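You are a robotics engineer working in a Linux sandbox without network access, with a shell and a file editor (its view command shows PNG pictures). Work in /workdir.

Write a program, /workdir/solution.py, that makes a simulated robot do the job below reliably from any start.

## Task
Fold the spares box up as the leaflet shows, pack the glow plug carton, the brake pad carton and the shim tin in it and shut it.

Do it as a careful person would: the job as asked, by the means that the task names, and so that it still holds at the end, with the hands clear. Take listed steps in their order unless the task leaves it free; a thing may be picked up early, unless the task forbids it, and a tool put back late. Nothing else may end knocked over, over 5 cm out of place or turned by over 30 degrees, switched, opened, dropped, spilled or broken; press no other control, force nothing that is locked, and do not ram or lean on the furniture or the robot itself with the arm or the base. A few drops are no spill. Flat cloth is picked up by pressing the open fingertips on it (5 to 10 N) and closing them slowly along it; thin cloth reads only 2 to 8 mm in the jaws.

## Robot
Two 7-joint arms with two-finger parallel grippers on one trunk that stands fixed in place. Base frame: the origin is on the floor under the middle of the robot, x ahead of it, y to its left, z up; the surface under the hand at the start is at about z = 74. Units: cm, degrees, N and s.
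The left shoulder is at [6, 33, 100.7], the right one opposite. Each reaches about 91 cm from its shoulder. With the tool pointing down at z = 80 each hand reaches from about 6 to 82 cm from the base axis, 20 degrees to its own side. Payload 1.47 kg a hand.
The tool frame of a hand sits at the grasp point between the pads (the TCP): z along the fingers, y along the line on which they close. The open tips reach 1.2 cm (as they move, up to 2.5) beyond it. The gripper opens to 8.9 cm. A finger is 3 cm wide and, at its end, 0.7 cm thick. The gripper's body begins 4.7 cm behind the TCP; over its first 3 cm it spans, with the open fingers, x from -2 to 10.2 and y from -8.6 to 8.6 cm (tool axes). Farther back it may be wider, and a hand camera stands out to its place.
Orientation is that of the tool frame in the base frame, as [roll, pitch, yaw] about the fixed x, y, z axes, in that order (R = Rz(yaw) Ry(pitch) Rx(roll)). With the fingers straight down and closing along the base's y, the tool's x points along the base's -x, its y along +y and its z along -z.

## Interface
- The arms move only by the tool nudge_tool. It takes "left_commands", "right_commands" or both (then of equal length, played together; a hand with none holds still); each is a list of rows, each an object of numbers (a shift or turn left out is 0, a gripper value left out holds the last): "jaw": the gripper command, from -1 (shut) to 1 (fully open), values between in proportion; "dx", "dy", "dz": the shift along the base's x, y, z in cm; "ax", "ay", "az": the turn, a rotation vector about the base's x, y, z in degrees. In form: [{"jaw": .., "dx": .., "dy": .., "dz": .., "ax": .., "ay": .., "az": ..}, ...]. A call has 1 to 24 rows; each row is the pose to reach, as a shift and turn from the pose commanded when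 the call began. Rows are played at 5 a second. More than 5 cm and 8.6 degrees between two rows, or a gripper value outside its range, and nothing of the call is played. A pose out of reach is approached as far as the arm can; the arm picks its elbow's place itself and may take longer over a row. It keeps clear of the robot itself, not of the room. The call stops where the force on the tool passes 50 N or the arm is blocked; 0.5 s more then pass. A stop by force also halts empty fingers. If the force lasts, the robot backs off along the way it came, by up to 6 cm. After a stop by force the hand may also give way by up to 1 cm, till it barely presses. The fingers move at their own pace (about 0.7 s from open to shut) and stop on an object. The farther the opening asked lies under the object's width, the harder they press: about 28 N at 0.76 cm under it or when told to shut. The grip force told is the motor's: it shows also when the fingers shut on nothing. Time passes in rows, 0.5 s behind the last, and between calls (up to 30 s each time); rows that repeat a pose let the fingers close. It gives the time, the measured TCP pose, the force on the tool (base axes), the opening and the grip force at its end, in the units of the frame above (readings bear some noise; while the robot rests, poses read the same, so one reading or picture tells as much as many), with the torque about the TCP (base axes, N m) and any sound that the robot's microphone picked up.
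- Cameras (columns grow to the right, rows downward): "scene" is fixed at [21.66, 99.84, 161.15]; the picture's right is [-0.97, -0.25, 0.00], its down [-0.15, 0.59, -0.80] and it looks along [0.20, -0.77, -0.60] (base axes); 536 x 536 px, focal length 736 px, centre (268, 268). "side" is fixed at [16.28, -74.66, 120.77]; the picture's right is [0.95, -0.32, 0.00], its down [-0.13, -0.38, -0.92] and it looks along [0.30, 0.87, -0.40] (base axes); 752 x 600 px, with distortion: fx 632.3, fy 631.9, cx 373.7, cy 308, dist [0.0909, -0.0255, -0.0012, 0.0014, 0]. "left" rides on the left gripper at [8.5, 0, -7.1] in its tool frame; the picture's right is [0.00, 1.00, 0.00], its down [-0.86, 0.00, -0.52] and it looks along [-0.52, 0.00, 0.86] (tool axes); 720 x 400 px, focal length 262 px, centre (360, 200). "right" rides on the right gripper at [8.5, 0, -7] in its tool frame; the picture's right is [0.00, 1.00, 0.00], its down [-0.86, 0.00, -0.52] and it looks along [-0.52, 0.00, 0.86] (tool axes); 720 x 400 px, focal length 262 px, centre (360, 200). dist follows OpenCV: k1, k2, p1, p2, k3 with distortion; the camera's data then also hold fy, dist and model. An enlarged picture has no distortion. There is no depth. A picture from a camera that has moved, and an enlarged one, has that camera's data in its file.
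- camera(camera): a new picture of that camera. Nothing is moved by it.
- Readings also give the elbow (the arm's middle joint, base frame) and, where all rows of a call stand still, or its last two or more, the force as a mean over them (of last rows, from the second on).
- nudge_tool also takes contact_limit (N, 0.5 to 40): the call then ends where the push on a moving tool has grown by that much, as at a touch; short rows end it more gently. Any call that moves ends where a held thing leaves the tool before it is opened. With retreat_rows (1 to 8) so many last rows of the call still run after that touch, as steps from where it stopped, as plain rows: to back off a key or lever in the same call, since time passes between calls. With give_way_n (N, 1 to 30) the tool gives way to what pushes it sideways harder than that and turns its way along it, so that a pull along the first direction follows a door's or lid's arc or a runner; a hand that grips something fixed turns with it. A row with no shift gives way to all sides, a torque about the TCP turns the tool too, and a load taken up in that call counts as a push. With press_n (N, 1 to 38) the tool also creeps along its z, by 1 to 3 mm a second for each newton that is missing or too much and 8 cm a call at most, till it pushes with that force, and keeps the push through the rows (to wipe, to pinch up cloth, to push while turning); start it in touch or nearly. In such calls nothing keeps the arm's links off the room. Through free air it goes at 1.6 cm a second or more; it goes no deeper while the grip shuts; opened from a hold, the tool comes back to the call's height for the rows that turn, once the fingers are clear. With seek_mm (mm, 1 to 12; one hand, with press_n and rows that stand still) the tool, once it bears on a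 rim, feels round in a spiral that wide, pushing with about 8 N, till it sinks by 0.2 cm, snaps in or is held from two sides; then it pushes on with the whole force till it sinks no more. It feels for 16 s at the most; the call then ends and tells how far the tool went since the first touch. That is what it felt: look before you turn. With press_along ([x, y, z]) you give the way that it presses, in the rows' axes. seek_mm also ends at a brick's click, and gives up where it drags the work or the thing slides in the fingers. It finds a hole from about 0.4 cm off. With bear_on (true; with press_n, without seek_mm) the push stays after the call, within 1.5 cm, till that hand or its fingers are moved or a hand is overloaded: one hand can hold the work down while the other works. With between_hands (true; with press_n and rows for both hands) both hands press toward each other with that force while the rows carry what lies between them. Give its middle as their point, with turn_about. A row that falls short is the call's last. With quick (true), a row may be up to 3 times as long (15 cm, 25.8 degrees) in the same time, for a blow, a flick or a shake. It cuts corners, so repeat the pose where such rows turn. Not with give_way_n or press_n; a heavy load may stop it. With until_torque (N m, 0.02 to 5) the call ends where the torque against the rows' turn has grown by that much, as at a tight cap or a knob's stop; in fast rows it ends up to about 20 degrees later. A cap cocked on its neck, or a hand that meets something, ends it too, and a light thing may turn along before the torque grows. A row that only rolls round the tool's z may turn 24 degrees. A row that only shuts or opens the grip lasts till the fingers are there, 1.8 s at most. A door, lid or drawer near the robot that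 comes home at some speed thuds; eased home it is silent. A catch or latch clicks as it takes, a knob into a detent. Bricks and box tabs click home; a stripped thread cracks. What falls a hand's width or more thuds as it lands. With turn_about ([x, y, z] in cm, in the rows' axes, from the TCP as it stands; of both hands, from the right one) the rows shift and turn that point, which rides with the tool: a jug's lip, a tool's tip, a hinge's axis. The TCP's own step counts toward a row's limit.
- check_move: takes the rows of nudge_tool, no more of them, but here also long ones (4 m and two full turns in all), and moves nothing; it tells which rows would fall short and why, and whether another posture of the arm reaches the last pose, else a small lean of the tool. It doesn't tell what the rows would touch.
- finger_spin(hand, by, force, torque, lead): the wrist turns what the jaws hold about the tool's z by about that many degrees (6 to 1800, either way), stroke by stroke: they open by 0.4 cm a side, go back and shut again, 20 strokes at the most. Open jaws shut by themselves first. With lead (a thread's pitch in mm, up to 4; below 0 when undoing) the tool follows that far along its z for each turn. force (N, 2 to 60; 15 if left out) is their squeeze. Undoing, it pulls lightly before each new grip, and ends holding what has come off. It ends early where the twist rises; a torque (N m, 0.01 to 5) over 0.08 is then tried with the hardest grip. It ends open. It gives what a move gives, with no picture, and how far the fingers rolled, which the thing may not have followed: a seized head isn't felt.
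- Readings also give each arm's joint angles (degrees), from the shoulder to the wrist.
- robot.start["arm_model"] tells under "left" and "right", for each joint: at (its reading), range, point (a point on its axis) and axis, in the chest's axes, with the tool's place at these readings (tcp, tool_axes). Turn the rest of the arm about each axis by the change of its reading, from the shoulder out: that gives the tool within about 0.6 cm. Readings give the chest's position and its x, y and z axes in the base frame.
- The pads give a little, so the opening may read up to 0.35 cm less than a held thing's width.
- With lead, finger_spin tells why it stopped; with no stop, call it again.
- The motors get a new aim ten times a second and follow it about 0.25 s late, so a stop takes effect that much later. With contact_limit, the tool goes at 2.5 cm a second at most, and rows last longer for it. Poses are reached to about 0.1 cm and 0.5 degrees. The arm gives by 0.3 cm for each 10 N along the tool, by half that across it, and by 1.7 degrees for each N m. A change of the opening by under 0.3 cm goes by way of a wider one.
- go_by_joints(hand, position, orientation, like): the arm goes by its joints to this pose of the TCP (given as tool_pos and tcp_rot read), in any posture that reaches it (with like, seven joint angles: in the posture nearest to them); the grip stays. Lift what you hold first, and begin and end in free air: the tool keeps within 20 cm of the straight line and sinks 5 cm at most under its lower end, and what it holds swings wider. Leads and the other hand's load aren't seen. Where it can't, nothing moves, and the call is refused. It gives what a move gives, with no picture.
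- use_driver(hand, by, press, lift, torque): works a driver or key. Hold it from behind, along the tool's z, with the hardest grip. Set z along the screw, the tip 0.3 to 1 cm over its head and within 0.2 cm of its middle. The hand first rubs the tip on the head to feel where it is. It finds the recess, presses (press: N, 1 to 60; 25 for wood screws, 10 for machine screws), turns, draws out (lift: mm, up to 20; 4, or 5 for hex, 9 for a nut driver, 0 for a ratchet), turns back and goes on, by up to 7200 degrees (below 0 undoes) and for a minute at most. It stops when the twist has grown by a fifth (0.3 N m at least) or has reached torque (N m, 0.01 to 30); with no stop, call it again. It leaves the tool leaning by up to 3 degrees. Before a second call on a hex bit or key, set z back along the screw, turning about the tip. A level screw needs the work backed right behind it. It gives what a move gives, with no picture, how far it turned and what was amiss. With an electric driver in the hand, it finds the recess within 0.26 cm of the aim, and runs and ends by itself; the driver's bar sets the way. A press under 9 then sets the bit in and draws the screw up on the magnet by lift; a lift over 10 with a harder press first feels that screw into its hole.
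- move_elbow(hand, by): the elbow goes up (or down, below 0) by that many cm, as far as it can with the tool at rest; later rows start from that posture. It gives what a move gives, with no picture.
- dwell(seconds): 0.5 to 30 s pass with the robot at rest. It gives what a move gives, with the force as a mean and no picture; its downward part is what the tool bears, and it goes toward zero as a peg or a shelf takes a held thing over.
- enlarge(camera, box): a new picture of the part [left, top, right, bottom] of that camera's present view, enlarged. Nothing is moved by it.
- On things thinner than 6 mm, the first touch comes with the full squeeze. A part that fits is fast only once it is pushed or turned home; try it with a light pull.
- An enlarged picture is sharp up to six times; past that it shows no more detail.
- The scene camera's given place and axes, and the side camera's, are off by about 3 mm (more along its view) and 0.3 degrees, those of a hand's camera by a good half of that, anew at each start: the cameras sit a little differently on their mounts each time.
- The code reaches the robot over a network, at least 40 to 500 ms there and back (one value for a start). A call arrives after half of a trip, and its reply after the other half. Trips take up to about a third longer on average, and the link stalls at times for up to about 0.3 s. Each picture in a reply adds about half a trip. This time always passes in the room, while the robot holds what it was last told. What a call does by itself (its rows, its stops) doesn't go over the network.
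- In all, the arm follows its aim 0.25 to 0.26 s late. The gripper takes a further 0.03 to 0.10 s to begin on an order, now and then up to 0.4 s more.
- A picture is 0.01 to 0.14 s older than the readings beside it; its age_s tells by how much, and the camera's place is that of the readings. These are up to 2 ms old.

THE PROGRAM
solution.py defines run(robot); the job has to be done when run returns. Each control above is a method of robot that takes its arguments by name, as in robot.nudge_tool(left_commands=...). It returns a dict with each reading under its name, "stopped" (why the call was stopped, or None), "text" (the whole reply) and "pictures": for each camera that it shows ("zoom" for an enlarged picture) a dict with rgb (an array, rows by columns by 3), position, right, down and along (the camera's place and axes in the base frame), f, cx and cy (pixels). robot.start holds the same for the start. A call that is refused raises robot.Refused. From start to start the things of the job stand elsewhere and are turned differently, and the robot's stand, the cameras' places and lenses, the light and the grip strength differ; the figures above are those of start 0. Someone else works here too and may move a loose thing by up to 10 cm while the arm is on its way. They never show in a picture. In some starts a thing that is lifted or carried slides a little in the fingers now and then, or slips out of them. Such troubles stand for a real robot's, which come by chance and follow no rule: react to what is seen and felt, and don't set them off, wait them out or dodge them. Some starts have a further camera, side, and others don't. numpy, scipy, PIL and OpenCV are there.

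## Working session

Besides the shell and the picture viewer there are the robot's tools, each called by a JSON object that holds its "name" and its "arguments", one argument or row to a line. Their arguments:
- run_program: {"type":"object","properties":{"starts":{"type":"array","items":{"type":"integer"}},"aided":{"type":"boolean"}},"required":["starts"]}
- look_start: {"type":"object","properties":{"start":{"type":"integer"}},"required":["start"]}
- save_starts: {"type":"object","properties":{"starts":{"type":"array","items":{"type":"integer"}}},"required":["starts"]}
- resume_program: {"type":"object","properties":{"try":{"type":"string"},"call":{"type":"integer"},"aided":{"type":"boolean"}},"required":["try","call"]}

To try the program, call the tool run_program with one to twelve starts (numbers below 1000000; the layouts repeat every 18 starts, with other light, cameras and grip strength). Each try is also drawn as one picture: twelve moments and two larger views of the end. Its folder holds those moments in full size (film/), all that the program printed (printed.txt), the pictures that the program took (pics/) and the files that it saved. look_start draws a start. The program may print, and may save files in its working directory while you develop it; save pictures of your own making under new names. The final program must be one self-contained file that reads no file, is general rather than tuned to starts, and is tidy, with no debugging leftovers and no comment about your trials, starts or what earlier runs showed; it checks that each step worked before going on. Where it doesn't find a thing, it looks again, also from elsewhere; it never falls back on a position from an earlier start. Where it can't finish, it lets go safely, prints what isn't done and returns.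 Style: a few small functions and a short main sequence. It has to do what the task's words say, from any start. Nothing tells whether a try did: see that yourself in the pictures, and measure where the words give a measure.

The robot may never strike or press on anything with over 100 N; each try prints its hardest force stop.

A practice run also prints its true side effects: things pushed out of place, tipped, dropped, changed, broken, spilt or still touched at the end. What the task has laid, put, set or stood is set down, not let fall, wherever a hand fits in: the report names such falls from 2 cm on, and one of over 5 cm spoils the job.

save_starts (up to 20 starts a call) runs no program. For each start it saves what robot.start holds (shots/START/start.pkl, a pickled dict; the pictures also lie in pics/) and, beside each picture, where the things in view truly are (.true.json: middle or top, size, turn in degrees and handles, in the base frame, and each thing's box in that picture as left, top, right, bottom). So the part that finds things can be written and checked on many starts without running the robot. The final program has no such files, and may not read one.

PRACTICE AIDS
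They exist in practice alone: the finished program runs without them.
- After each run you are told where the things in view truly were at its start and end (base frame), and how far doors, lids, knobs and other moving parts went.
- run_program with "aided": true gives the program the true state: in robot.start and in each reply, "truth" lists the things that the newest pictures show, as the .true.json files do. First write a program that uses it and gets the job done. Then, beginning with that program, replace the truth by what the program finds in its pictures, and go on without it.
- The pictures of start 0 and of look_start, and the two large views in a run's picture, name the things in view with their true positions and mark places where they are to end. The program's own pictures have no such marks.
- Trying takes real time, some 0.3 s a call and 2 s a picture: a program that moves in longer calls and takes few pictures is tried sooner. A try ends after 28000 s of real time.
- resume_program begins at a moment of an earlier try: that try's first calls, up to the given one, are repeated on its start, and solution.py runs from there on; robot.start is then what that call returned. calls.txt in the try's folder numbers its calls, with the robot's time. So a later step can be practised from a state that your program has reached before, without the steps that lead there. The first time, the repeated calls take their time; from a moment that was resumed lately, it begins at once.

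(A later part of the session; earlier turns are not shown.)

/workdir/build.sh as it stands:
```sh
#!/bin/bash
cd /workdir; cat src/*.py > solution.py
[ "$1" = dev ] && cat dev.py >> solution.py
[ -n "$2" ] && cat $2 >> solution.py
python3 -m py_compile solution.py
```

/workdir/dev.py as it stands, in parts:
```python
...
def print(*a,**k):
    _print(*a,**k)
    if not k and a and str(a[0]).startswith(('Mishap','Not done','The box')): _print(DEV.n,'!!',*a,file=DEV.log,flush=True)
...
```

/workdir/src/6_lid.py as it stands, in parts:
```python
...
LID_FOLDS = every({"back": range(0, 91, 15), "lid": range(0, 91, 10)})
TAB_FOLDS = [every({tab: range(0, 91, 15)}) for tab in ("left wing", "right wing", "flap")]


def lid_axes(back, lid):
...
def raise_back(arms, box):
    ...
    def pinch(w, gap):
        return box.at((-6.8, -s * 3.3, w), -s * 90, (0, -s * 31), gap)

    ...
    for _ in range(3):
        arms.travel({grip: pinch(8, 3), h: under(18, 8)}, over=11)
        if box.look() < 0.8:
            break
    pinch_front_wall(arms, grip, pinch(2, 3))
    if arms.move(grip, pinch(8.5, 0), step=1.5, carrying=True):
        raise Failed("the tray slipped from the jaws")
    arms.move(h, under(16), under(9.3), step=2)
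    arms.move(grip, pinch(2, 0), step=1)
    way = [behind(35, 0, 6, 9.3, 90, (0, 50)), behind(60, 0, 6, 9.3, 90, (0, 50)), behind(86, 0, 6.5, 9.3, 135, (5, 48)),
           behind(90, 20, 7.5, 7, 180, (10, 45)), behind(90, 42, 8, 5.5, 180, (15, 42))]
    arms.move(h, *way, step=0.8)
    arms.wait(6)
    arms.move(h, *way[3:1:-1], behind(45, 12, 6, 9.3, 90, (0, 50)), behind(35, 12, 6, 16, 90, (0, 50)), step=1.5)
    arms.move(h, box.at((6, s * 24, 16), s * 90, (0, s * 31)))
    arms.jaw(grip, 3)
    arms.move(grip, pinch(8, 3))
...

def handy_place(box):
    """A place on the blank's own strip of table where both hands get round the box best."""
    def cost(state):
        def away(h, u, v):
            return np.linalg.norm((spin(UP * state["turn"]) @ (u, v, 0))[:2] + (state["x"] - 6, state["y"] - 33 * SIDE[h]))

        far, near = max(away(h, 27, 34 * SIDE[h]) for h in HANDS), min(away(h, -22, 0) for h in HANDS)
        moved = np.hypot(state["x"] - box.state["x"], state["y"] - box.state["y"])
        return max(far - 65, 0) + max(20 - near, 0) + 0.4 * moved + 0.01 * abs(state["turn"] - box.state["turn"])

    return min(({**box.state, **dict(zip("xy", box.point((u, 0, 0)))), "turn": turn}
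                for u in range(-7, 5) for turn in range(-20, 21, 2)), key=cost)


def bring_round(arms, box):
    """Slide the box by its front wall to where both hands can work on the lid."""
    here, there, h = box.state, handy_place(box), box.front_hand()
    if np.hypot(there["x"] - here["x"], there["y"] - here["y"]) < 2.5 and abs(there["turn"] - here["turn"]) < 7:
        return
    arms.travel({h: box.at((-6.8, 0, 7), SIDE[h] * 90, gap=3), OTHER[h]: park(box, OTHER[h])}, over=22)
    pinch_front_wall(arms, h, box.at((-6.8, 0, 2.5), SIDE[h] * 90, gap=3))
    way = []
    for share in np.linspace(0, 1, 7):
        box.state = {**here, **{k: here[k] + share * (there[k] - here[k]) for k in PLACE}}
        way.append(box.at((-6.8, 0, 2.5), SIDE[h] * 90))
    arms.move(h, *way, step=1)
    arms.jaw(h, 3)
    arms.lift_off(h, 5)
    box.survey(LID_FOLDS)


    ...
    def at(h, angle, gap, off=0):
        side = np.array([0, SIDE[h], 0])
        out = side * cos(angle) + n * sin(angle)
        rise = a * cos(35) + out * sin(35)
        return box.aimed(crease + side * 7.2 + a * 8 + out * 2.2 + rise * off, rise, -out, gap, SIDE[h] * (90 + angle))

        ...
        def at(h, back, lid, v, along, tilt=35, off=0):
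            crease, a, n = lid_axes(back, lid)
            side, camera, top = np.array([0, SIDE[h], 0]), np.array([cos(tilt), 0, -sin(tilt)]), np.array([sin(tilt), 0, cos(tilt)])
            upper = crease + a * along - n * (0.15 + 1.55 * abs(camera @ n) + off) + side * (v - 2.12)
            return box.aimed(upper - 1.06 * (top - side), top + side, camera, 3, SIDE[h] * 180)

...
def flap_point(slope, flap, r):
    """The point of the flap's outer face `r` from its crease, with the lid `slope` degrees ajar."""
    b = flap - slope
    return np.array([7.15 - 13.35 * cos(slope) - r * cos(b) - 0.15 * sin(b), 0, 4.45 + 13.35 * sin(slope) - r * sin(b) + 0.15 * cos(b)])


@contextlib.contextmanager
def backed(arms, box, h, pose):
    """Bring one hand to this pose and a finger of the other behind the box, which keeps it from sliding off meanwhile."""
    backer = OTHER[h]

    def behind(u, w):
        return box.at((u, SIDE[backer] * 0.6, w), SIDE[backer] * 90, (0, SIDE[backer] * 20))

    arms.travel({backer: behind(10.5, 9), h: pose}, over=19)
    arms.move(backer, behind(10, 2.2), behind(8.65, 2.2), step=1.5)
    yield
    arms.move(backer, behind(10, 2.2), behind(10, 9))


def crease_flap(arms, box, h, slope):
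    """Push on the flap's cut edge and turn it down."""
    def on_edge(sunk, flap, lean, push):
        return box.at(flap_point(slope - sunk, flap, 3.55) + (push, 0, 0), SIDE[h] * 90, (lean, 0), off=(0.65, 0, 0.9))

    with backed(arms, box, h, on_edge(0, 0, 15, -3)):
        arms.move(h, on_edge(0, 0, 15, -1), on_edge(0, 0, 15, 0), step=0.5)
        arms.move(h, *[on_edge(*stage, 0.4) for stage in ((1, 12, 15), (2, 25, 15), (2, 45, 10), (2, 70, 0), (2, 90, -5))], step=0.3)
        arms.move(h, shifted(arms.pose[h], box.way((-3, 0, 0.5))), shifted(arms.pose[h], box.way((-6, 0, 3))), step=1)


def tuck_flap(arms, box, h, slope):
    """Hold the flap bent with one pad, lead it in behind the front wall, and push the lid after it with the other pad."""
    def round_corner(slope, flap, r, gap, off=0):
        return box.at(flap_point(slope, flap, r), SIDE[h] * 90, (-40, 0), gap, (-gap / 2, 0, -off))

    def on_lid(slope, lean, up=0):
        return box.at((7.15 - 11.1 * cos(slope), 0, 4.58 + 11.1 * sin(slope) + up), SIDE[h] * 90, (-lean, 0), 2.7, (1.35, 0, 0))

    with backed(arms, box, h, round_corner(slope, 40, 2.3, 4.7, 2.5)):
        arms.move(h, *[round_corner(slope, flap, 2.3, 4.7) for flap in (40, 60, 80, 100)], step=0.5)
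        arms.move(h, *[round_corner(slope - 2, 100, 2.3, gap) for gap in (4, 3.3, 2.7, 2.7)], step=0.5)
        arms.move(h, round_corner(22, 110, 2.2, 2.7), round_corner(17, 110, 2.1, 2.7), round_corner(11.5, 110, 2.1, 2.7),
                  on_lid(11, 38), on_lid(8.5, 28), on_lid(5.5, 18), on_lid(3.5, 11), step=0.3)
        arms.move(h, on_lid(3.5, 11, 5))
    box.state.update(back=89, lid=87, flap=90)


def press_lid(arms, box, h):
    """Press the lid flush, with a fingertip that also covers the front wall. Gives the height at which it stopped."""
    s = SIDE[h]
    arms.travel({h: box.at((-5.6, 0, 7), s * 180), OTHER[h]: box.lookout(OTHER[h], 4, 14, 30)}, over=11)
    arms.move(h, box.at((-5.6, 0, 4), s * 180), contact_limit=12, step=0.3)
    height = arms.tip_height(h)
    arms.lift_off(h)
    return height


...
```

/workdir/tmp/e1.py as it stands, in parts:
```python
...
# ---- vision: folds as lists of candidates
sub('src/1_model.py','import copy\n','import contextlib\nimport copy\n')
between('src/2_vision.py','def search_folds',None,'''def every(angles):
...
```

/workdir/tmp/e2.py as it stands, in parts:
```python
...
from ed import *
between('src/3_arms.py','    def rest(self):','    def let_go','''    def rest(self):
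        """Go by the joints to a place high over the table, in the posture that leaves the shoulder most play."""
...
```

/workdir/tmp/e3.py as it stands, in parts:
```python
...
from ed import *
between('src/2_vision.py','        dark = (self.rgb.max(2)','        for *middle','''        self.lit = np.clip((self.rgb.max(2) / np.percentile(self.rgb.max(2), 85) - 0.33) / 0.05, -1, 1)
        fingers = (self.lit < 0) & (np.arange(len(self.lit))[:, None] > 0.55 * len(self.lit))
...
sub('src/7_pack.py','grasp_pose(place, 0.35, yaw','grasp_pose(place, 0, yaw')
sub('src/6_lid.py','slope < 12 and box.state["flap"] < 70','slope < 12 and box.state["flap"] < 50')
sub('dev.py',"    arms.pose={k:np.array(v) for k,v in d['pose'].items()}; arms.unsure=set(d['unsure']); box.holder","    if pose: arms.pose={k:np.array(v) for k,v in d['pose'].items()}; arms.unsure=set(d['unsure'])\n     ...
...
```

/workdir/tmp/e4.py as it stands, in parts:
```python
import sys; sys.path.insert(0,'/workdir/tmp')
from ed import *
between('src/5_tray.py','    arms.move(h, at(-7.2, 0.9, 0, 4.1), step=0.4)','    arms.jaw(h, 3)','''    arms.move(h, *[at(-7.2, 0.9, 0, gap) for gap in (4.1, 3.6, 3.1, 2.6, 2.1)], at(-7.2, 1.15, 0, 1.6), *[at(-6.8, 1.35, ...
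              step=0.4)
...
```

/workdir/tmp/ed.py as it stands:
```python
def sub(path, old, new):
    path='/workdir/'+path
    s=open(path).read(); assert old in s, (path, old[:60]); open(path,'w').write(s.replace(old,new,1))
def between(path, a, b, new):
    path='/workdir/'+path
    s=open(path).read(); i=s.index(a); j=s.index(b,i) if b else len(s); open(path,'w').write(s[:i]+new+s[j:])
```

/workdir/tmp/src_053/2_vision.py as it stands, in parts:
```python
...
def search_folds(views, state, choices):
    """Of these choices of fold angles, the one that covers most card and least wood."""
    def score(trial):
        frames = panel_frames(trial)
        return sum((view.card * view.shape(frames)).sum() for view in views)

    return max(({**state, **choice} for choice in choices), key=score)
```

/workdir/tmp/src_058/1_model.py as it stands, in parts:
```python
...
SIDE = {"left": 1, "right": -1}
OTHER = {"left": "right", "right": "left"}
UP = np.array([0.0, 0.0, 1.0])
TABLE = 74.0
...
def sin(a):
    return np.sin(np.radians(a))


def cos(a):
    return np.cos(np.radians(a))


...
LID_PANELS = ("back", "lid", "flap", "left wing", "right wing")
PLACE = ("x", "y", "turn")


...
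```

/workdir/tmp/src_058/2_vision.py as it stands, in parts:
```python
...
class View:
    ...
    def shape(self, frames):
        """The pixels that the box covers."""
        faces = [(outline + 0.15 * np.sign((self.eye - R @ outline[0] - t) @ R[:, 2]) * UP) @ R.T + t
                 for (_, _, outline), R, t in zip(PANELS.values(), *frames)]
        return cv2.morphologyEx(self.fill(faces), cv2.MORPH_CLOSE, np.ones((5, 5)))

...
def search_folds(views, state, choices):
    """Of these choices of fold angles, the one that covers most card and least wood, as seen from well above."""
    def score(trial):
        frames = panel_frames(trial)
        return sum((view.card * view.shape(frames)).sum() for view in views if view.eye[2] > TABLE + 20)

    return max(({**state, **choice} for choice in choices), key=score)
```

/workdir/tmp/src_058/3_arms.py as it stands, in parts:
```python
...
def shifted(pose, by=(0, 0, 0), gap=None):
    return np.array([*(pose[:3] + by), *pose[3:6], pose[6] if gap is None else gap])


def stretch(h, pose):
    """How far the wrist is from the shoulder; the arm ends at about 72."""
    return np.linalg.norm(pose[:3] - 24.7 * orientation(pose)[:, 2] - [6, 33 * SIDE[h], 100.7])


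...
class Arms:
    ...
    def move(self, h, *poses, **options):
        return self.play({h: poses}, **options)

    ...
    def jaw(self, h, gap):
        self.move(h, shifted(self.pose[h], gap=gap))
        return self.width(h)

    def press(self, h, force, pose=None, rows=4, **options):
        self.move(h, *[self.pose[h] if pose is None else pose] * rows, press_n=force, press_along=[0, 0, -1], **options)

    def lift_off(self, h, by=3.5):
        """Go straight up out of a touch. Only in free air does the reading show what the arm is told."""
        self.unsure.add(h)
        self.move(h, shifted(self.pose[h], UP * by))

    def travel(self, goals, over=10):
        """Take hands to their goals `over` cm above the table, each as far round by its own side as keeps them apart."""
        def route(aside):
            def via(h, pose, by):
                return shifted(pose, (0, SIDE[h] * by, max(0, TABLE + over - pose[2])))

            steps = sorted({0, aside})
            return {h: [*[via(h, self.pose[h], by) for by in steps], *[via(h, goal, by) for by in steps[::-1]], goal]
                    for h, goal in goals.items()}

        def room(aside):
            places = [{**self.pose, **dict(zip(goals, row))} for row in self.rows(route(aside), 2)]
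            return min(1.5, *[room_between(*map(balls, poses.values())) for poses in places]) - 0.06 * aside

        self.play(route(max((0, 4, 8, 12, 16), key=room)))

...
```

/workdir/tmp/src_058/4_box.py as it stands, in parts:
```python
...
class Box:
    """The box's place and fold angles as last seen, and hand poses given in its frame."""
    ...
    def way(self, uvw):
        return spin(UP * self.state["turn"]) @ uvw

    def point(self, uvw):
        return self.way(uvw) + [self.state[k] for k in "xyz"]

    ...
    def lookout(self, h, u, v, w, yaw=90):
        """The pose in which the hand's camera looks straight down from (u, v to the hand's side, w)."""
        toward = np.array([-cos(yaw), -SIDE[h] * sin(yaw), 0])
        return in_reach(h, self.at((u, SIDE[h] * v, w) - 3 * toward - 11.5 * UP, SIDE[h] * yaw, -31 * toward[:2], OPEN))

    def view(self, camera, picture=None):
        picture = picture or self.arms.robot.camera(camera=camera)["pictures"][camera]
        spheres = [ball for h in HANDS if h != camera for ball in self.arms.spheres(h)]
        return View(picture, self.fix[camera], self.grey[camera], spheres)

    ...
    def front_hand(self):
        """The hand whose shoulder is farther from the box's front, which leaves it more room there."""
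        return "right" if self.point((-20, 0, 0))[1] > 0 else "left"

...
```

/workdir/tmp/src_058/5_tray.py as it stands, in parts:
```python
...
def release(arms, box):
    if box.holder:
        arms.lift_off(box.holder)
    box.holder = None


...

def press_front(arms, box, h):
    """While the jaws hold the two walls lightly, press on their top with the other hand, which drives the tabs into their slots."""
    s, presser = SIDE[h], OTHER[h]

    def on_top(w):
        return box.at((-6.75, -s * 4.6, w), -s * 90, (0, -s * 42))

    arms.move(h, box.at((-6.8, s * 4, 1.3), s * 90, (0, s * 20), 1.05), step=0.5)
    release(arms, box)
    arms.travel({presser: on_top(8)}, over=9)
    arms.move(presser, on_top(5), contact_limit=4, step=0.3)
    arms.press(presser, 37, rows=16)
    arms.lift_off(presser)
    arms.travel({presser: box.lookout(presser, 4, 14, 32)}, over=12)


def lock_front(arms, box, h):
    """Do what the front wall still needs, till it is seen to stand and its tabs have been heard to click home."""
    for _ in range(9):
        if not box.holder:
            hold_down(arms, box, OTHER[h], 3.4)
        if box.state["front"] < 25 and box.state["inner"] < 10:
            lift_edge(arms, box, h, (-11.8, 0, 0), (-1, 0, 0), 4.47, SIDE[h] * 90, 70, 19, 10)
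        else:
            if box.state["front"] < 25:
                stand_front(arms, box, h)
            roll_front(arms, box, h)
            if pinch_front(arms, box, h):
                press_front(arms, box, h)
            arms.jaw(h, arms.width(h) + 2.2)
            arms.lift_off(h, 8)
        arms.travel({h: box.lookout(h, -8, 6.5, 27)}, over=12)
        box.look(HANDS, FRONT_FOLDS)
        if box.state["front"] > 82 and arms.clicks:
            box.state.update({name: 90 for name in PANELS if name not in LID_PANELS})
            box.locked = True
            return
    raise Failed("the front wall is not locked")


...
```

```bash
cd /workdir && python3 - <<'EOF'
import sys
sys.path.insert(0,'/workdir/tmp')
from ed import *
sub('src/2_vision.py','''the one that covers most card and least wood, as seen from well above."""''','''the one that covers most card and least wood."""''')
sub('src/2_vision.py','''sum((view.card * view.shape(frames)).sum() for view in views if view.eye[2] > TABLE + 20)''','''sum((view.card * view.shape(frames)).sum() * ((view.eye[2] - TABLE) / view.f) ** 2 for view in views)''')
sub('src/3_arms.py','''        self.play(route(max((0, 4, 8, 12, 16), key=room)))''','''        self.unsure.update(goals)
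        self.play(route(max((0, 4, 8, 12, 16), key=room)))''')
between('src/5_tray.py','def press_front','def lock_front','''def press_front(arms, box, h):
    """Press on the walls' top with the other hand, and work the jaws till the tabs find their slots and click home."""
    s, presser = SIDE[h], OTHER[h]

    def on_top(w):
        return box.at((-6.75, -s * 4.6, w), -s * 90, (0, -s * 42))

    arms.move(h, box.at((-6.8, s * 4, 1.3), s * 90, (0, s * 20), 1.05), step=0.5)
    arms.jaw(h, 0.7)
    release(arms, box)
    arms.travel({presser: on_top(8)}, over=9)
    arms.move(presser, on_top(5), contact_limit=4, step=0.3)
    for force in (30, 15, 35):
        arms.press(presser, force, rows=10, bear_on=True)
        for gap in (0.2, 0.8, 0.4, 0.95):
            if not arms.clicks:
                arms.jaw(h, gap)
        if arms.clicks:
            arms.jaw(h, 1.5)
            arms.press(presser, 30, rows=8)
            break
    arms.lift_off(presser)
    arms.travel({presser: box.lookout(presser, 4, 14, 32)}, over=12)


''')
sub('src/5_tray.py','arms.jaw(h, arms.width(h) + 2.2)','arms.jaw(h, 3.2 if arms.clicks else 7.5)')
sub('src/6_lid.py','arms.move(grip, pinch(2, 0), step=1)','arms.move(grip, pinch(2, 0), contact_limit=10, step=0.5)')
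between('src/6_lid.py','def handy_place','    arms.travel({h: box.at((-6.8, 0, 7)','''def bring_round(arms, box):
    """Slide the box by its front wall to where both hands can work on the lid."""
    here, h = box.state, box.front_hand()
    there = {k: np.clip(here[k], *limits) for k, limits in HANDY.items()}
    if np.hypot(there["x"] - here["x"], there["y"] - here["y"]) < 1.5 and abs(there["turn"] - here["turn"]) < 5:
        return
''')
sub('src/6_lid.py','for k in PLACE}}','for k in there}}')
sub('src/1_model.py','PLACE = ("x", "y", "turn")\n','')
sub('src/6_lid.py','''for tab in ("left wing", "right wing", "flap")]
''','''for tab in ("left wing", "right wing", "flap")]
HANDY = {"x": (38, 44), "y": (-6, 9), "turn": (-4, 4)}
''')
between('src/6_lid.py','@contextlib.contextmanager','def press_lid','''@contextlib.contextmanager
def backed(arms, box, h, pose):
    """Bring one hand to this pose, and push the box half a centimetre toward it with the other, which stays behind it meanwhile."""
    backer = OTHER[h]

    def behind(u, w):
        return box.at((u, SIDE[backer] * 0.6, w), SIDE[backer] * 90, (0, SIDE[backer] * 20))

    arms.travel({backer: behind(10.5, 9), h: pose}, over=19)
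    arms.move(backer, behind(10, 2.2), step=1.5)
    arms.move(backer, behind(8.1, 2.2), step=0.3)
    box.state.update(zip("xy", box.point((-0.5, 0, 0))))
    yield
    arms.move(backer, behind(10, 2.2), behind(10, 9))


def crease_flap(arms, box, h, slope):
    """Push on the flap's cut edge and turn it down."""
    def on_edge(sunk, flap, lean, push):
        return box.at(flap_point(slope - sunk, flap, 3.55) + (push, 0, 0), SIDE[h] * 90, (lean, 0), off=(0.65, 0, 0.9))

    with backed(arms, box, h, on_edge(0, 0, 15, -3)):
        arms.move(h, on_edge(0, 0, 15, -1), on_edge(0, 0, 15, 1), contact_limit=3, step=0.25)
        push = np.clip((arms.pose[h] - on_edge(0, 0, 15, 0))[:3] @ box.way((1, 0, 0)) + 0.4, 0.4, 1)
        arms.move(h, *[on_edge(*stage, push) for stage in ((0, 0, 15), (1, 12, 15), (2, 25, 15), (2, 45, 10), (2, 70, 0), (2, 90, -5))],
                  step=0.3)
        arms.move(h, shifted(arms.pose[h], box.way((-3, 0, 0.5))), shifted(arms.pose[h], box.way((-6, 0, 3))), step=1)


def tuck_flap(arms, box, h, slope):
    """Hold the flap bent with one pad, lead it in behind the front wall, and push the lid after it with the other pad."""
    def round_corner(slope, flap, r, gap, off=0):
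        return box.at(flap_point(slope, flap, r), SIDE[h] * 90, (-40, 0), gap, (-gap / 2, 0, -off))

    def on_lid(slope, lean):
        return box.at((7.15 - 11.1 * cos(slope), 0, 4.58 + 11.1 * sin(slope)), SIDE[h] * 90, (-lean, 0), 2.7, (1.35, 0, 0))

    high = max(slope - 1, 23)
    with backed(arms, box, h, round_corner(slope, 40, 2.3, 4.7, 3)):
        arms.move(h, *[round_corner(*stage, 2.3, 4.7) for stage in ((slope, 40), (slope, 60), (high, 85), (high, 112))], step=0.5)
        arms.move(h, *[round_corner(high - 1, 112, 2.3, gap) for gap in (4, 3.3, 2.7, 2.7)], step=0.5)
        arms.move(h, round_corner(21, 120, 2.2, 2.7), round_corner(17, 120, 2.1, 2.7), round_corner(11.5, 118, 2.1, 2.7),
                  on_lid(11, 38), on_lid(8.5, 28), on_lid(5.5, 18), on_lid(3.5, 11), contact_limit=14, step=0.3)
        arms.lift_off(h, 5)


''')
sub('src/6_lid.py','''    arms.travel({h: box.at((-5.6, 0, 7), s * 180), OTHER[h]: box.lookout(OTHER[h], 4, 14, 30)}, over=11)
    arms.move(h, box.at((-5.6, 0, 4), s * 180), contact_limit=12, step=0.3)''','''    arms.travel({h: box.at((-5.8, 0, 7), s * 180), OTHER[h]: box.lookout(OTHER[h], 4, 14, 30)}, over=11)
    arms.move(h, box.at((-5.8, 0, 3.8), s * 180), contact_limit=20, step=0.3)''')
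EOF
grep -n PLACE src/*.py; ./build.sh dev; cat > tmp/reach.py <<'EOF'
import glob
exec(''.join(open(f).read() for f in sorted(glob.glob('src/*.py'))))
class A(Arms):
    def __init__(s): s.pose={}; s.unsure=set(); s.far=0; s.near=99
    def play(s,ways,step=4,**o):
        for h,w in ways.items():
            for p in w:
                s.far=max(s.far,stretch(h,p)); s.near=min(s.near,stretch(h,p)); s.pose[h]=p
    def travel(s,goals,over=10): s.play({h:[g,shifted(g,UP*max(0,TABLE+over-g[2]))] for h,g in goals.items()}); s.pose.update(goals)
    def width(s,h): return 0.3
fit=lambda v,s,*a:s
for x in (38,45.5):
  for y in (-7.5,10.5):
    for t in (-9,9):
        out=[]
        for f in (crease_wings,lower_lid,lambda a,b:crease_flap(a,b,b.front_hand(),30),lambda a,b:tuck_flap(a,b,b.front_hand(),30)):
            a=A(); b=Box(a); b.view=lambda h:0; b.state.update(x=x,y=y,turn=t,back=45,lid=19); f(a,b); out.append((round(a.near),round(a.far)))
        print(x,y,t,out)
EOF
python3 tmp/reach.py
```

```text
38 -7.5 -9 [(41, 66), (37, 65), (41, 52), (38, 46)]
38 -7.5 9 [(46, 64), (40, 63), (45, 53), (45, 50)]
38 10.5 -9 [(45, 64), (40, 63), (44, 55), (44, 51)]
38 10.5 9 [(41, 66), (38, 66), (40, 55), (40, 48)]
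45.5 -7.5 -9 [(48, 73), (45, 72), (47, 57), (41, 53)]
45.5 -7.5 9 [(53, 71), (47, 71), (51, 57), (47, 56)]
45.5 10.5 -9 [(52, 71), (47, 71), (51, 60), (50, 56)]
45.5 10.5 9 [(48, 73), (45, 73), (47, 59), (44, 52)]
```

```bash
cd /workdir && cat >> tmp/reach.py <<'EOF'
print()
for x,y,t in ((50.2,-7.9,0),(44,-6,0),(44,-6,-4),(44,-6,4),(44,9,4),(44,9,-4),(44,0,0),(42,-6,-4),(42,9,4)):
        out=[]
        for f in (crease_wings,lower_lid):
            a=A(); b=Box(a); b.view=lambda h:0; b.state.update(x=x,y=y,turn=t,back=45,lid=19); f(a,b); out.append((round(a.near),round(a.far)))
        print(x,y,t,out)
EOF
python3 tmp/reach.py | tail -9; grep -h "FAR" runs/059_start{1,2,3,7,16}/log.txt | awk '{print $2}' | sort | uniq -c;  grep -h "FAR" runs/059_start*/log.txt | grep -v "crease_wings\|let_go\|rest" | cut -c1-120 | head
```

```text
50.2 -7.9 0 [(55, 72), (54, 72)]
44 -6 0 [(50, 66), (48, 65)]
44 -6 -4 [(49, 68), (46, 68)]
44 -6 4 [(51, 67), (47, 67)]
44 9 4 [(48, 69), (46, 68)]
44 9 -4 [(50, 67), (48, 67)]
44 0 0 [(52, 65), (48, 65)]
42 -6 -4 [(47, 66), (44, 66)]
42 9 4 [(46, 67), (44, 66)]
75 pinch_ear r(9.8,-11.0,7.0)w0.00   FAR69 
76 pinch_ear r(7.2,-7.1,1.3)w5.50 RS=86 RB=113  FAR70 
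88 pinch_ear r(9.6,-11.0,7.0)w0.00   FAR69 
89 pinch_ear r(7.1,-7.3,1.3)w5.48 RB=116  FAR70 
101 pinch_ear r(9.7,-11.0,7.0)w0.00   FAR69 
102 pinch_ear r(7.1,-7.3,1.3)w5.53 RB=115  FAR70 
348 lower_lid l(18.2,7.6,10.4) r(17.9,-7.6,10.5)   FAR72 
349 lower_lid l(4.5,7.4,12.5) r(4.6,-7.5,12.6) BW=81 LID=28 box(49.0, -8.2, 0.0, 0)  FAR71 
```

```bash
cd /workdir && sed -i 's/^HANDY = .*/HANDY = {"x": (38, 43), "y": (-6, 9), "turn": (-3, 3)}/; s/abs(there\["turn"\] - here\["turn"\]) < 5:/abs(there["turn"] - here["turn"]) < 4:/' src/6_lid.py && ./build.sh dev
```

```text
(no output)
```

{"name": "run_program", "arguments": {
  "starts": [0,1,4,8,9,10,11,12,13,14,15,16],
  "aided": true
}}

```text
start 0: the program ran to its end; ended at 540 s after 260 calls; force stops 0; side effects: none; picture: runs/060_start0/film.png
truly, at the start (base frame, cm): spares box middle [42.0, -3.0, 74.1], turned -86.0 degrees; glow plug carton middle [30.9, 18.3, 74.9], turned -6.0 degrees; spares box inside top [42.2, -3.0, 74.3], turned -86.0 degrees; brake pad carton middle [39.6, 17.0, 74.9], turned -138.0 degrees; shim tin middle [38.9, -19.8, 74.9], turned -121.0 degrees; spares box right side middle [42.7, -12.8, 74.1], turned to 0.0 degrees (shut 90.0, open 0.0); spares box right back ear middle [52.0, -12.1, 74.1], turned to 0.0 degrees (shut 90.0, open 0.0); spares box right front ear middle [33.2, -13.4, 74.1], turned to -0.0 degrees (shut 90.0, open 0.0); spares box back wall middle [51.3, -2.4, 74.1], turned to -0.0 degrees (shut 90.0, open 0.0); spares box front wall middle [32.7, -3.7, 74.1], turned to -0.0 degrees (shut 90.0, open 0.0); spares box wall top middle [30.3, -3.8, 74.1], turned to -0.0 degrees (shut 90.0, open 0.0); spares box right lid wing middle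 [61.0, -10.5, 74.1], turned to 0.0 degrees (shut 90.0, open 0.0); spares box inner wall middle [27.8, -4.0, 74.1], turned to 0.0 degrees (shut 90.0, open 0.0); spares box lid middle [60.1, -1.8, 74.1], turned to 0.0 degrees (shut 90.0, open 0.0); spares box left side middle [41.4, 6.8, 74.1], turned to 0.0 degrees (shut 90.0, open 0.0); spares box left back ear middle [50.6, 7.4, 74.1], turned to 0.0 degrees (shut 90.0, open 0.0)
truly, at the end (base frame, cm): spares box middle [37.8, -3.0, 74.1], turned -89.0 degrees; glow plug carton middle [35.8, -6.8, 75.2], turned 0.0 degrees; spares box inside top [37.9, -3.0, 74.3], turned -89.0 degrees; brake pad carton middle [36.3, 1.2, 75.2], turned -179.0 degrees; shim tin middle [41.1, -2.5, 75.2], turned -105.0 degrees; sealed bearing middle [56.5, -42.0, 74.4], turned -90.0 degrees; sealed bearing middle [56.5, -48.0, 74.4], turned -90.0 degrees; spares box right lid wing middle [38.1, -10.3, 76.8], turned to 87.2 degrees (shut 90.0, open 0.0); sealed bearing middle [62.5, -42.0, 74.4], turned -90.0 degrees; spares box right side middle [37.9, -10.7, 76.3], turned to 89.0 degrees (shut 90.0, open 0.0); sealed bearing middle [62.5, -48.0, 74.4], turned -90.0 degrees; spares box right front ear middle [31.0, -8.1, 76.3], turned to 89.5 degrees (shut 90.0, open 0.0); spares box right back ear middle [44.7, -8.1, 76.3], turned to 89.9 degrees (shut 90.0, open 0.0); input shaft middle [71.0, -40.5, 78.3], turned -90.0 degrees; spares box left side middle [37.6, 4.7, 76.3], turned to 89.0 degrees (shut 90.0, open 0.0); spares box left lid wing middle [37.8, 4.3, 76.8], turned to 87.2 degrees (shut 90.0, open 0.0)
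truly, parts that move: spares box right side turns from 90 (shut) to 0 (open) degrees: 0 at the start, 0 to 146.3 on the way, 89 at the end; spares box right back ear turns from 90 (shut) to 0 (open) degrees: 0 at the start, -27.9 to 162.3 on the way, 89.9 at the end; spares box right front ear turns from 90 (shut) to 0 (open) degrees: -0 at the start, -27.9 to 163.6 on the way, 89.5 at the end; spares box back wall turns from 90 (shut) to 0 (open) degrees: -0 at the start, -0.8 to 90.6 on the way, 90.5 at the end; spares box front wall turns from 90 (shut) to 0 (open) degrees: -0 at the start, -0.3 to 90.7 on the way, 89.3 at the end; spares box wall top turns from 90 (shut) to 0 (open) degrees: -0 at the start, -0 to 90.5 on the way, 88.6 at the end; spares box right lid wing turns from 90 (shut) to 0 (open) degrees: 0 at the start, -0.2 to 96.5 on the way, 87.2 at the end; spares box inner wall turns from 90 (shut) to 0 (open) degrees: 0 at the start, 0 to 109.5 on the way, 90.4 at the end
The box is packed and shut.
END real 983s LS=89 LF=90 LB=92 RS=88 RF=90 RB=90 WT=89 IW=90 FW=90 BW=91 LID=90 LW=87 RW=87 FL=91

start 1: the program ran to its end; ended at 736 s after 306 calls; force stops 0; side effects: none; picture: runs/060_start1/film.png
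truly, at the start (base frame, cm): spares box middle [35.6, 21.8, 74.1], turned -121.0 degrees; glow plug carton middle [38.7, -4.2, 74.9], turned -165.0 degrees; spares box inside top [35.7, 21.7, 74.3], turned -121.0 degrees; brake pad carton middle [53.1, 30.3, 74.9], turned -140.0 degrees; shim tin middle [38.2, -12.8, 74.9], turned 45.0 degrees; spares box right lid wing middle [46.7, 4.7, 74.1], turned to 0.0 degrees (shut 90.0, open 0.0); spares box left side middle [40.7, 30.2, 74.1], turned to 0.0 degrees (shut 90.0, open 0.0); spares box left front ear middle [32.5, 35.2, 74.1], turned to -0.0 degrees (shut 90.0, open 0.0); spares box right back ear middle [38.3, 8.7, 74.1], turned to 0.0 degrees (shut 90.0, open 0.0); spares box lid flap middle [58.1, 8.0, 74.1], turned to 0.0 degrees (shut 90.0, open 0.0); spares box lid middle [51.0, 12.4, 74.1], turned to 0.0 degrees (shut 90.0, open 0.0); spares box left back ear middle [48.6, 25.4, 74.1], turned to 0.0 degrees (shut 90.0, open 0.0); spares box front wall middle [27.6, 26.7, 74.1], turned to -0.0 degrees (shut 90.0, open 0.0); spares box wall top middle [25.5, 28.0, 74.1], turned to 0.0 degrees (shut 90.0, open 0.0); spares box back wall middle [43.5, 17.0, 74.1], turned to -0.0 degrees (shut 90.0, open 0.0); spares box inner wall middle [23.4, 29.3, 74.1], turned to 0.0 degrees (shut 90.0, open 0.0)
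truly, at the end (base frame, cm): spares box middle [36.7, 9.0, 74.1], turned -93.0 degrees; glow plug carton middle [34.8, 5.5, 75.2], turned 176.0 degrees; spares box inside top [36.9, 9.0, 74.3], turned -93.0 degrees; brake pad carton middle [35.6, 13.2, 75.2], turned 176.0 degrees; shim tin middle [40.3, 9.3, 75.2], turned 57.0 degrees; sealed bearing middle [51.5, -38.0, 74.4], turned -90.0 degrees; sealed bearing middle [51.5, -32.0, 74.4], turned -90.0 degrees; spares box left lid wing middle [37.4, 16.3, 76.9], turned to 87.2 degrees (shut 90.0, open 0.0); spares box left side middle [37.2, 16.7, 76.3], turned to 88.9 degrees (shut 90.0, open 0.0); sealed bearing middle [57.5, -38.0, 74.4], turned -90.0 degrees; sealed bearing middle [57.5, -32.0, 74.4], turned -90.0 degrees; spares box left front ear middle [30.2, 14.4, 76.3], turned to 89.5 degrees (shut 90.0, open 0.0); spares box left back ear middle [43.9, 13.8, 76.3], turned to 89.5 degrees (shut 90.0, open 0.0); spares box wall top middle [29.9, 9.4, 78.5], turned to 81.4 degrees (shut 90.0, open 0.0); spares box lid middle [37.2, 9.0, 78.5], turned to 89.9 degrees (shut 90.0, open 0.0); spares box lid flap middle [30.6, 9.4, 76.8], turned to 88.7 degrees (shut 90.0, open 0.0)
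truly, parts that move: spares box right lid wing turns from 90 (shut) to 0 (open) degrees: 0 at the start, 0 to 96.1 on the way, 87.2 at the end; spares box left side turns from 90 (shut) to 0 (open) degrees: 0 at the start, 0 to 146.5 on the way, 88.9 at the end; spares box left front ear turns from 90 (shut) to 0 (open) degrees: -0 at the start, -27.9 to 172 on the way, 89.5 at the end; spares box right back ear turns from 90 (shut) to 0 (open) degrees: 0 at the start, -21.9 to 164.1 on the way, 90.9 at the end; spares box lid flap turns from 90 (shut) to 0 (open) degrees: 0 at the start, 0 to 103.3 on the way, 88.7 at the end; spares box lid turns from 90 (shut) to 0 (open) degrees: 0 at the start, -0.2 to 89.9 on the way, 89.9 at the end; spares box left back ear turns from 90 (shut) to 0 (open) degrees: 0 at the start, -27.9 to 167 on the way, 89.5 at the end; spares box front wall turns from 90 (shut) to 0 (open) degrees: -0 at the start, -0.1 to 90.7 on the way, 89.5 at the end
Mishap: a place is out of reach
The box is packed and shut.
END real 1145s RS=89 RF=90 RB=92 LS=88 LF=90 LB=90 WT=81 IW=100 FW=91 LID=90 RW=86 BW=89 LW=86 FL=89

start 4: the program ran to its end; ended at 634 s after 269 calls; force stops 0; side effects: none; picture: runs/060_start4/film.png
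truly, at the start (base frame, cm): spares box middle [49.6, 3.0, 74.1], turned -72.0 degrees; glow plug carton middle [32.8, 17.9, 74.9], turned 17.0 degrees; spares box inside top [49.7, 3.1, 74.3], turned -72.0 degrees; brake pad carton middle [44.6, 21.1, 74.9], turned 66.0 degrees; shim tin middle [38.3, -28.7, 74.9], turned -175.0 degrees; spares box left side middle [46.6, 12.4, 74.1], turned to 0.0 degrees (shut 90.0, open 0.0); spares box left front ear middle [37.5, 9.5, 74.1], turned to -0.0 degrees (shut 90.0, open 0.0); spares box left back ear middle [55.4, 15.2, 74.1], turned to 0.0 degrees (shut 90.0, open 0.0); spares box front wall middle [40.7, 0.2, 74.1], turned to -0.0 degrees (shut 90.0, open 0.0); spares box right front ear middle [43.5, -9.2, 74.1], turned to -0.0 degrees (shut 90.0, open 0.0); spares box wall top middle [38.3, -0.5, 74.1], turned to -0.0 degrees (shut 90.0, open 0.0); spares box back wall middle [58.4, 5.9, 74.1], turned to -0.0 degrees (shut 90.0, open 0.0); spares box inner wall middle [36.0, -1.3, 74.1], turned to 0.0 degrees (shut 90.0, open 0.0); spares box left lid wing middle [64.4, 17.0, 74.1], turned to 0.0 degrees (shut 90.0, open 0.0); spares box right side middle [52.5, -6.3, 74.1], turned to 0.0 degrees (shut 90.0, open 0.0); spares box lid middle [66.8, 8.6, 74.1], turned to 0.0 degrees (shut 90.0, open 0.0)
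truly, at the end (base frame, cm): spares box middle [39.1, 2.6, 74.1], turned -87.0 degrees; glow plug carton middle [37.7, -1.5, 75.2], turned 3.0 degrees; spares box inside top [39.3, 2.6, 74.3], turned -87.0 degrees; brake pad carton middle [37.3, 6.3, 75.2], turned 4.0 degrees; shim tin middle [42.7, 2.6, 75.2], turned -157.0 degrees; sealed bearing middle [56.5, -42.0, 74.4], turned -90.0 degrees; sealed bearing middle [56.5, -48.0, 74.4], turned -90.0 degrees; sealed bearing middle [62.5, -42.0, 74.4], turned -90.0 degrees; spares box left lid wing middle [38.9, 9.9, 76.8], turned to 87.2 degrees (shut 90.0, open 0.0); spares box left side middle [38.6, 10.3, 76.3], turned to 89.0 degrees (shut 90.0, open 0.0); sealed bearing middle [62.5, -48.0, 74.4], turned -90.0 degrees; spares box left front ear middle [32.0, 7.2, 76.3], turned to 89.5 degrees (shut 90.0, open 0.0); spares box left back ear middle [45.5, 8.3, 76.3], turned to 91.1 degrees (shut 90.0, open 0.0); spares box right side middle [39.6, -5.1, 76.3], turned to 89.0 degrees (shut 90.0, open 0.0); spares box right lid wing middle [39.8, -4.6, 76.8], turned to 87.2 degrees (shut 90.0, open 0.0); spares box lid middle [39.6, 2.7, 78.4], turned to 90.4 degrees (shut 90.0, open 0.0)
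truly, parts that move: spares box left side turns from 90 (shut) to 0 (open) degrees: 0 at the start, 0 to 145.4 on the way, 89 at the end; spares box left front ear turns from 90 (shut) to 0 (open) degrees: -0 at the start, -26.4 to 164.5 on the way, 89.5 at the end; spares box left back ear turns from 90 (shut) to 0 (open) degrees: 0 at the start, -26.4 to 161.7 on the way, 91.1 at the end; spares box front wall turns from 90 (shut) to 0 (open) degrees: -0 at the start, -0.2 to 90.7 on the way, 89.4 at the end; spares box right front ear turns from 90 (shut) to 0 (open) degrees: -0 at the start, -26.1 to 162.2 on the way, 89.5 at the end; spares box wall top turns from 90 (shut) to 0 (open) degrees: -0 at the start, -0 to 90.2 on the way, 87.3 at the end; spares box back wall turns from 90 (shut) to 0 (open) degrees: -0 at the start, -0.8 to 90.6 on the way, 89.6 at the end; spares box inner wall turns from 90 (shut) to 0 (open) degrees: 0 at the start, 0 to 110.3 on the way, 92.9 at the end
The box is packed and shut.
END real 1029s LS=88 LF=90 LB=92 RS=88 RF=90 RB=91 WT=86 IW=93 FW=89 BW=90 LID=90 LW=86 RW=87 FL=88

start 8: the program ran to its end; ended at 643 s after 290 calls; force stops 0; side effects: none; picture: runs/060_start8/film.png
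truly, at the start (base frame, cm): spares box middle [43.7, -0.2, 74.1], turned -122.0 degrees; glow plug carton middle [36.6, 19.8, 74.9], turned -143.0 degrees; spares box inside top [43.8, -0.3, 74.3], turned -122.0 degrees; brake pad carton middle [53.0, 16.1, 74.9], turned 157.0 degrees; shim tin middle [32.6, -19.6, 74.9], turned 176.0 degrees; spares box right back ear middle [46.4, -13.4, 74.1], turned to 0.0 degrees (shut 90.0, open 0.0); spares box right side middle [38.5, -8.6, 74.1], turned to 0.0 degrees (shut 90.0, open 0.0); spares box right lid wing middle [54.7, -17.4, 74.1], turned to 0.0 degrees (shut 90.0, open 0.0); spares box back wall middle [51.6, -5.1, 74.1], turned to -0.0 degrees (shut 90.0, open 0.0); spares box left front ear middle [40.7, 13.1, 74.1], turned to -0.0 degrees (shut 90.0, open 0.0); spares box lid middle [59.1, -9.8, 74.1], turned to 0.0 degrees (shut 90.0, open 0.0); spares box right front ear middle [30.4, -3.6, 74.1], turned to -0.0 degrees (shut 90.0, open 0.0); spares box left side middle [48.9, 8.1, 74.1], turned to 0.0 degrees (shut 90.0, open 0.0); spares box wall top middle [33.6, 6.0, 74.1], turned to -0.0 degrees (shut 90.0, open 0.0); spares box inner wall middle [31.6, 7.3, 74.1], turned to 0.0 degrees (shut 90.0, open 0.0); spares box front wall middle [35.8, 4.7, 74.1], turned to -0.0 degrees (shut 90.0, open 0.0)
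truly, at the end (base frame, cm): spares box middle [38.3, -0.3, 74.1], turned -91.0 degrees; glow plug carton middle [36.5, -4.1, 75.2], turned 180.0 degrees; spares box inside top [38.5, -0.3, 74.3], turned -91.0 degrees; brake pad carton middle [36.9, 3.5, 75.2], turned 178.0 degrees; shim tin middle [41.5, 0.0, 75.2], turned -170.0 degrees; sealed bearing middle [51.5, -42.0, 74.4], turned -90.0 degrees; sealed bearing middle [51.5, -48.0, 74.4], turned -90.0 degrees; sealed bearing middle [57.5, -42.0, 74.4], turned -90.0 degrees; sealed bearing middle [57.5, -48.0, 74.4], turned -90.0 degrees; input shaft middle [66.0, -40.5, 78.3], turned -90.0 degrees; geared output shaft middle [66.0, -47.5, 77.3], turned -90.0 degrees; spares box right side middle [38.1, -7.9, 76.3], turned to 89.3 degrees (shut 90.0, open 0.0); spares box right lid wing middle [38.4, -7.5, 76.8], turned to 87.3 degrees (shut 90.0, open 0.0); spares box left side middle [38.5, 7.4, 76.3], turned to 89.5 degrees (shut 90.0, open 0.0); spares box left lid wing middle [38.7, 7.0, 76.8], turned to 87.4 degrees (shut 90.0, open 0.0); spares box right front ear middle [31.4, -5.1, 76.3], turned to 89.5 degrees (shut 90.0, open 0.0)
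truly, parts that move: spares box right back ear turns from 90 (shut) to 0 (open) degrees: 0 at the start, -26.7 to 162.5 on the way, 90.4 at the end; spares box right side turns from 90 (shut) to 0 (open) degrees: 0 at the start, 0 to 145.5 on the way, 89.3 at the end; spares box right lid wing turns from 90 (shut) to 0 (open) degrees: 0 at the start, -0.5 to 92.9 on the way, 87.3 at the end; spares box back wall turns from 90 (shut) to 0 (open) degrees: -0 at the start, -0.8 to 90.6 on the way, 90 at the end; spares box left front ear turns from 90 (shut) to 0 (open) degrees: -0 at the start, -57.4 to 164.3 on the way, 89.5 at the end; spares box lid turns from 90 (shut) to 0 (open) degrees: 0 at the start, -0.3 to 90.1 on the way, 90.1 at the end; spares box right front ear turns from 90 (shut) to 0 (open) degrees: -0 at the start, -26.7 to 161.4 on the way, 89.5 at the end; spares box left side turns from 90 (shut) to 0 (open) degrees: 0 at the start, 0 to 154 on the way, 89.5 at the end
The box is packed and shut.
END real 1076s RS=89 RF=91 RB=91 LS=89 LF=90 LB=89 WT=91 IW=88 FW=91 BW=91 LID=90 RW=87 LW=87 FL=90

start 9: the program ran to its end; ended at 595 s after 270 calls; force stops 0; side effects: none; picture: runs/060_start9/film.png
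truly, at the start (base frame, cm): spares box middle [44.1, -1.6, 74.1], turned -107.0 degrees; glow plug carton middle [36.7, 16.4, 74.9], turned 78.0 degrees; spares box inside top [44.2, -1.6, 74.3], turned -107.0 degrees; brake pad carton middle [25.0, 17.3, 74.9], turned -140.0 degrees; shim tin middle [45.2, -19.7, 74.9], turned 20.0 degrees; spares box left front ear middle [37.7, 10.5, 74.1], turned to -0.0 degrees (shut 90.0, open 0.0); spares box left side middle [46.8, 7.8, 74.1], turned to 0.0 degrees (shut 90.0, open 0.0); spares box front wall middle [35.1, 1.1, 74.1], turned to -0.0 degrees (shut 90.0, open 0.0); spares box left back ear middle [55.7, 5.2, 74.1], turned to 0.0 degrees (shut 90.0, open 0.0); spares box wall top middle [32.7, 1.8, 74.1], turned to -0.0 degrees (shut 90.0, open 0.0); spares box inner wall middle [30.4, 2.5, 74.1], turned to 0.0 degrees (shut 90.0, open 0.0); spares box right side middle [41.3, -11.0, 74.1], turned to 0.0 degrees (shut 90.0, open 0.0); spares box right back ear middle [50.1, -13.6, 74.1], turned to 0.0 degrees (shut 90.0, open 0.0); spares box right front ear middle [32.1, -8.2, 74.1], turned to -0.0 degrees (shut 90.0, open 0.0); spares box back wall middle [53.0, -4.2, 74.1], turned to -0.0 degrees (shut 90.0, open 0.0); spares box right lid wing middle [59.2, -15.3, 74.1], turned to 0.0 degrees (shut 90.0, open 0.0)
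truly, at the end (base frame, cm): spares box middle [38.9, -1.4, 74.1], turned -95.0 degrees; glow plug carton middle [36.5, -5.2, 75.2], turned -6.0 degrees; spares box inside top [39.0, -1.4, 74.3], turned -95.0 degrees; brake pad carton middle [37.3, 2.6, 75.2], turned 174.0 degrees; shim tin middle [42.4, -1.5, 75.2], turned 30.0 degrees; sealed bearing middle [51.5, -42.0, 74.4], turned -90.0 degrees; sealed bearing middle [51.5, -48.0, 74.4], turned -90.0 degrees; sealed bearing middle [57.5, -42.0, 74.4], turned -90.0 degrees; sealed bearing middle [57.5, -48.0, 74.4], turned -90.0 degrees; input shaft middle [66.0, -40.5, 78.3], turned -90.0 degrees; spares box right lid wing middle [38.5, -8.6, 76.8], turned to 87.2 degrees (shut 90.0, open 0.0); spares box right side middle [38.2, -9.0, 76.3], turned to 89.0 degrees (shut 90.0, open 0.0); geared output shaft middle [66.0, -47.5, 77.3], turned -90.0 degrees; spares box left side middle [39.5, 6.3, 76.3], turned to 89.0 degrees (shut 90.0, open 0.0); spares box left lid wing middle [39.7, 5.9, 76.8], turned to 87.2 degrees (shut 90.0, open 0.0); spares box right front ear middle [31.6, -5.8, 76.3], turned to 89.5 degrees (shut 90.0, open 0.0)
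truly, parts that move: spares box left front ear turns from 90 (shut) to 0 (open) degrees: -0 at the start, -26.5 to 160.7 on the way, 89.5 at the end; spares box left side turns from 90 (shut) to 0 (open) degrees: 0 at the start, 0 to 145.5 on the way, 89 at the end; spares box front wall turns from 90 (shut) to 0 (open) degrees: -0 at the start, -0.2 to 90.7 on the way, 89.4 at the end; spares box left back ear turns from 90 (shut) to 0 (open) degrees: 0 at the start, -26.5 to 163.7 on the way, 89.5 at the end; spares box wall top turns from 90 (shut) to 0 (open) degrees: -0 at the start, -0 to 86.4 on the way, 84.8 at the end; spares box inner wall turns from 90 (shut) to 0 (open) degrees: 0 at the start, 0 to 111.9 on the way, 95.7 at the end; spares box right side turns from 90 (shut) to 0 (open) degrees: 0 at the start, 0 to 144.1 on the way, 89 at the end; spares box right back ear turns from 90 (shut) to 0 (open) degrees: 0 at the start, -22.8 to 164 on the way, 89.6 at the end
The box is packed and shut.
END real 987s RS=88 RF=90 RB=90 LS=88 LF=90 LB=90 WT=85 IW=97 FW=90 LID=90 RW=86 BW=89 LW=86 FL=88

start 10: the program ran to its end; ended at 610 s after 283 calls; force stops 0; side effects: none; picture: runs/060_start10/film.png
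truly, at the start (base frame, cm): spares box middle [56.0, -3.8, 74.1], turned -55.0 degrees; glow plug carton middle [38.5, 7.5, 74.9], turned 39.0 degrees; spares box inside top [56.2, -3.7, 74.3], turned -55.0 degrees; brake pad carton middle [57.1, 17.7, 74.9], turned 5.0 degrees; shim tin middle [63.3, -23.8, 74.9], turned -104.0 degrees; spares box inner wall middle [44.4, -12.1, 74.1], turned to 0.0 degrees (shut 90.0, open 0.0); spares box wall top middle [46.4, -10.7, 74.1], turned to -0.0 degrees (shut 90.0, open 0.0); spares box right front ear middle [53.9, -17.4, 74.1], turned to -0.0 degrees (shut 90.0, open 0.0); spares box front wall middle [48.4, -9.3, 74.1], turned to -0.0 degrees (shut 90.0, open 0.0); spares box left side middle [50.3, 4.2, 74.1], turned to 0.0 degrees (shut 90.0, open 0.0); spares box left back ear middle [57.9, 9.5, 74.1], turned to 0.0 degrees (shut 90.0, open 0.0); spares box left front ear middle [42.6, -1.4, 74.1], turned to -0.0 degrees (shut 90.0, open 0.0); spares box right side middle [61.7, -11.8, 74.1], turned to 0.0 degrees (shut 90.0, open 0.0); spares box left lid wing middle [65.9, 14.0, 74.1], turned to 0.0 degrees (shut 90.0, open 0.0); spares box back wall middle [63.6, 1.6, 74.1], turned to -0.0 degrees (shut 90.0, open 0.0)
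truly, at the end (base frame, cm): spares box middle [37.9, -3.4, 74.1], turned -89.0 degrees; glow plug carton middle [36.2, -7.4, 75.2], turned 0.0 degrees; spares box inside top [38.1, -3.3, 74.3], turned -89.0 degrees; brake pad carton middle [36.2, 0.6, 75.2], turned 0.0 degrees; shim tin middle [41.1, -2.9, 75.2], turned -88.0 degrees; spares box right lid wing middle [38.2, -10.6, 76.8], turned to 87.2 degrees (shut 90.0, open 0.0); spares box right side middle [38.0, -11.0, 76.3], turned to 89.0 degrees (shut 90.0, open 0.0); spares box right front ear middle [31.1, -8.4, 76.3], turned to 89.5 degrees (shut 90.0, open 0.0); spares box right back ear middle [44.8, -8.5, 76.3], turned to 89.6 degrees (shut 90.0, open 0.0); spares box wall top middle [31.0, -3.4, 78.5], turned to 86.8 degrees (shut 90.0, open 0.0); spares box lid middle [38.4, -3.3, 78.4], turned to 89.9 degrees (shut 90.0, open 0.0); spares box left side middle [37.8, 4.3, 76.3], turned to 89.0 degrees (shut 90.0, open 0.0); spares box left lid wing middle [38.0, 3.9, 76.8], turned to 87.2 degrees (shut 90.0, open 0.0); spares box lid flap middle [31.7, -3.4, 76.7], turned to 88.8 degrees (shut 90.0, open 0.0); spares box inner wall middle [31.4, -3.4, 76.4], turned to 93.7 degrees (shut 90.0, open 0.0); spares box front wall middle [30.7, -3.4, 76.3], turned to 89.4 degrees (shut 90.0, open 0.0)
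truly, parts that move: spares box inner wall turns from 90 (shut) to 0 (open) degrees: 0 at the start, 0 to 110.5 on the way, 93.7 at the end; spares box wall top turns from 90 (shut) to 0 (open) degrees: -0 at the start, -0 to 89.2 on the way, 86.8 at the end; spares box right front ear turns from 90 (shut) to 0 (open) degrees: -0 at the start, -26.8 to 162 on the way, 89.5 at the end; spares box front wall turns from 90 (shut) to 0 (open) degrees: -0 at the start, -0.2 to 90.7 on the way, 89.4 at the end; spares box left side turns from 90 (shut) to 0 (open) degrees: 0 at the start, 0 to 144.6 on the way, 89 at the end; spares box left back ear turns from 90 (shut) to 0 (open) degrees: 0 at the start, -24.1 to 162 on the way, 90.9 at the end; spares box left front ear turns from 90 (shut) to 0 (open) degrees: -0 at the start, -24.2 to 161.2 on the way, 89.5 at the end; spares box right side turns from 90 (shut) to 0 (open) degrees: 0 at the start, 0 to 145.6 on the way, 89 at the end
The box is packed and shut.
END real 1014s LS=88 LF=90 LB=91 RS=88 RF=90 RB=89 WT=85 IW=94 FW=90 BW=89 LID=90 LW=86 RW=86 FL=89

start 11: the program ran to its end; ended at 914 s after 451 calls; force stops 2, the hardest at 50 N; side effects: none; picture: runs/060_start11/film.png
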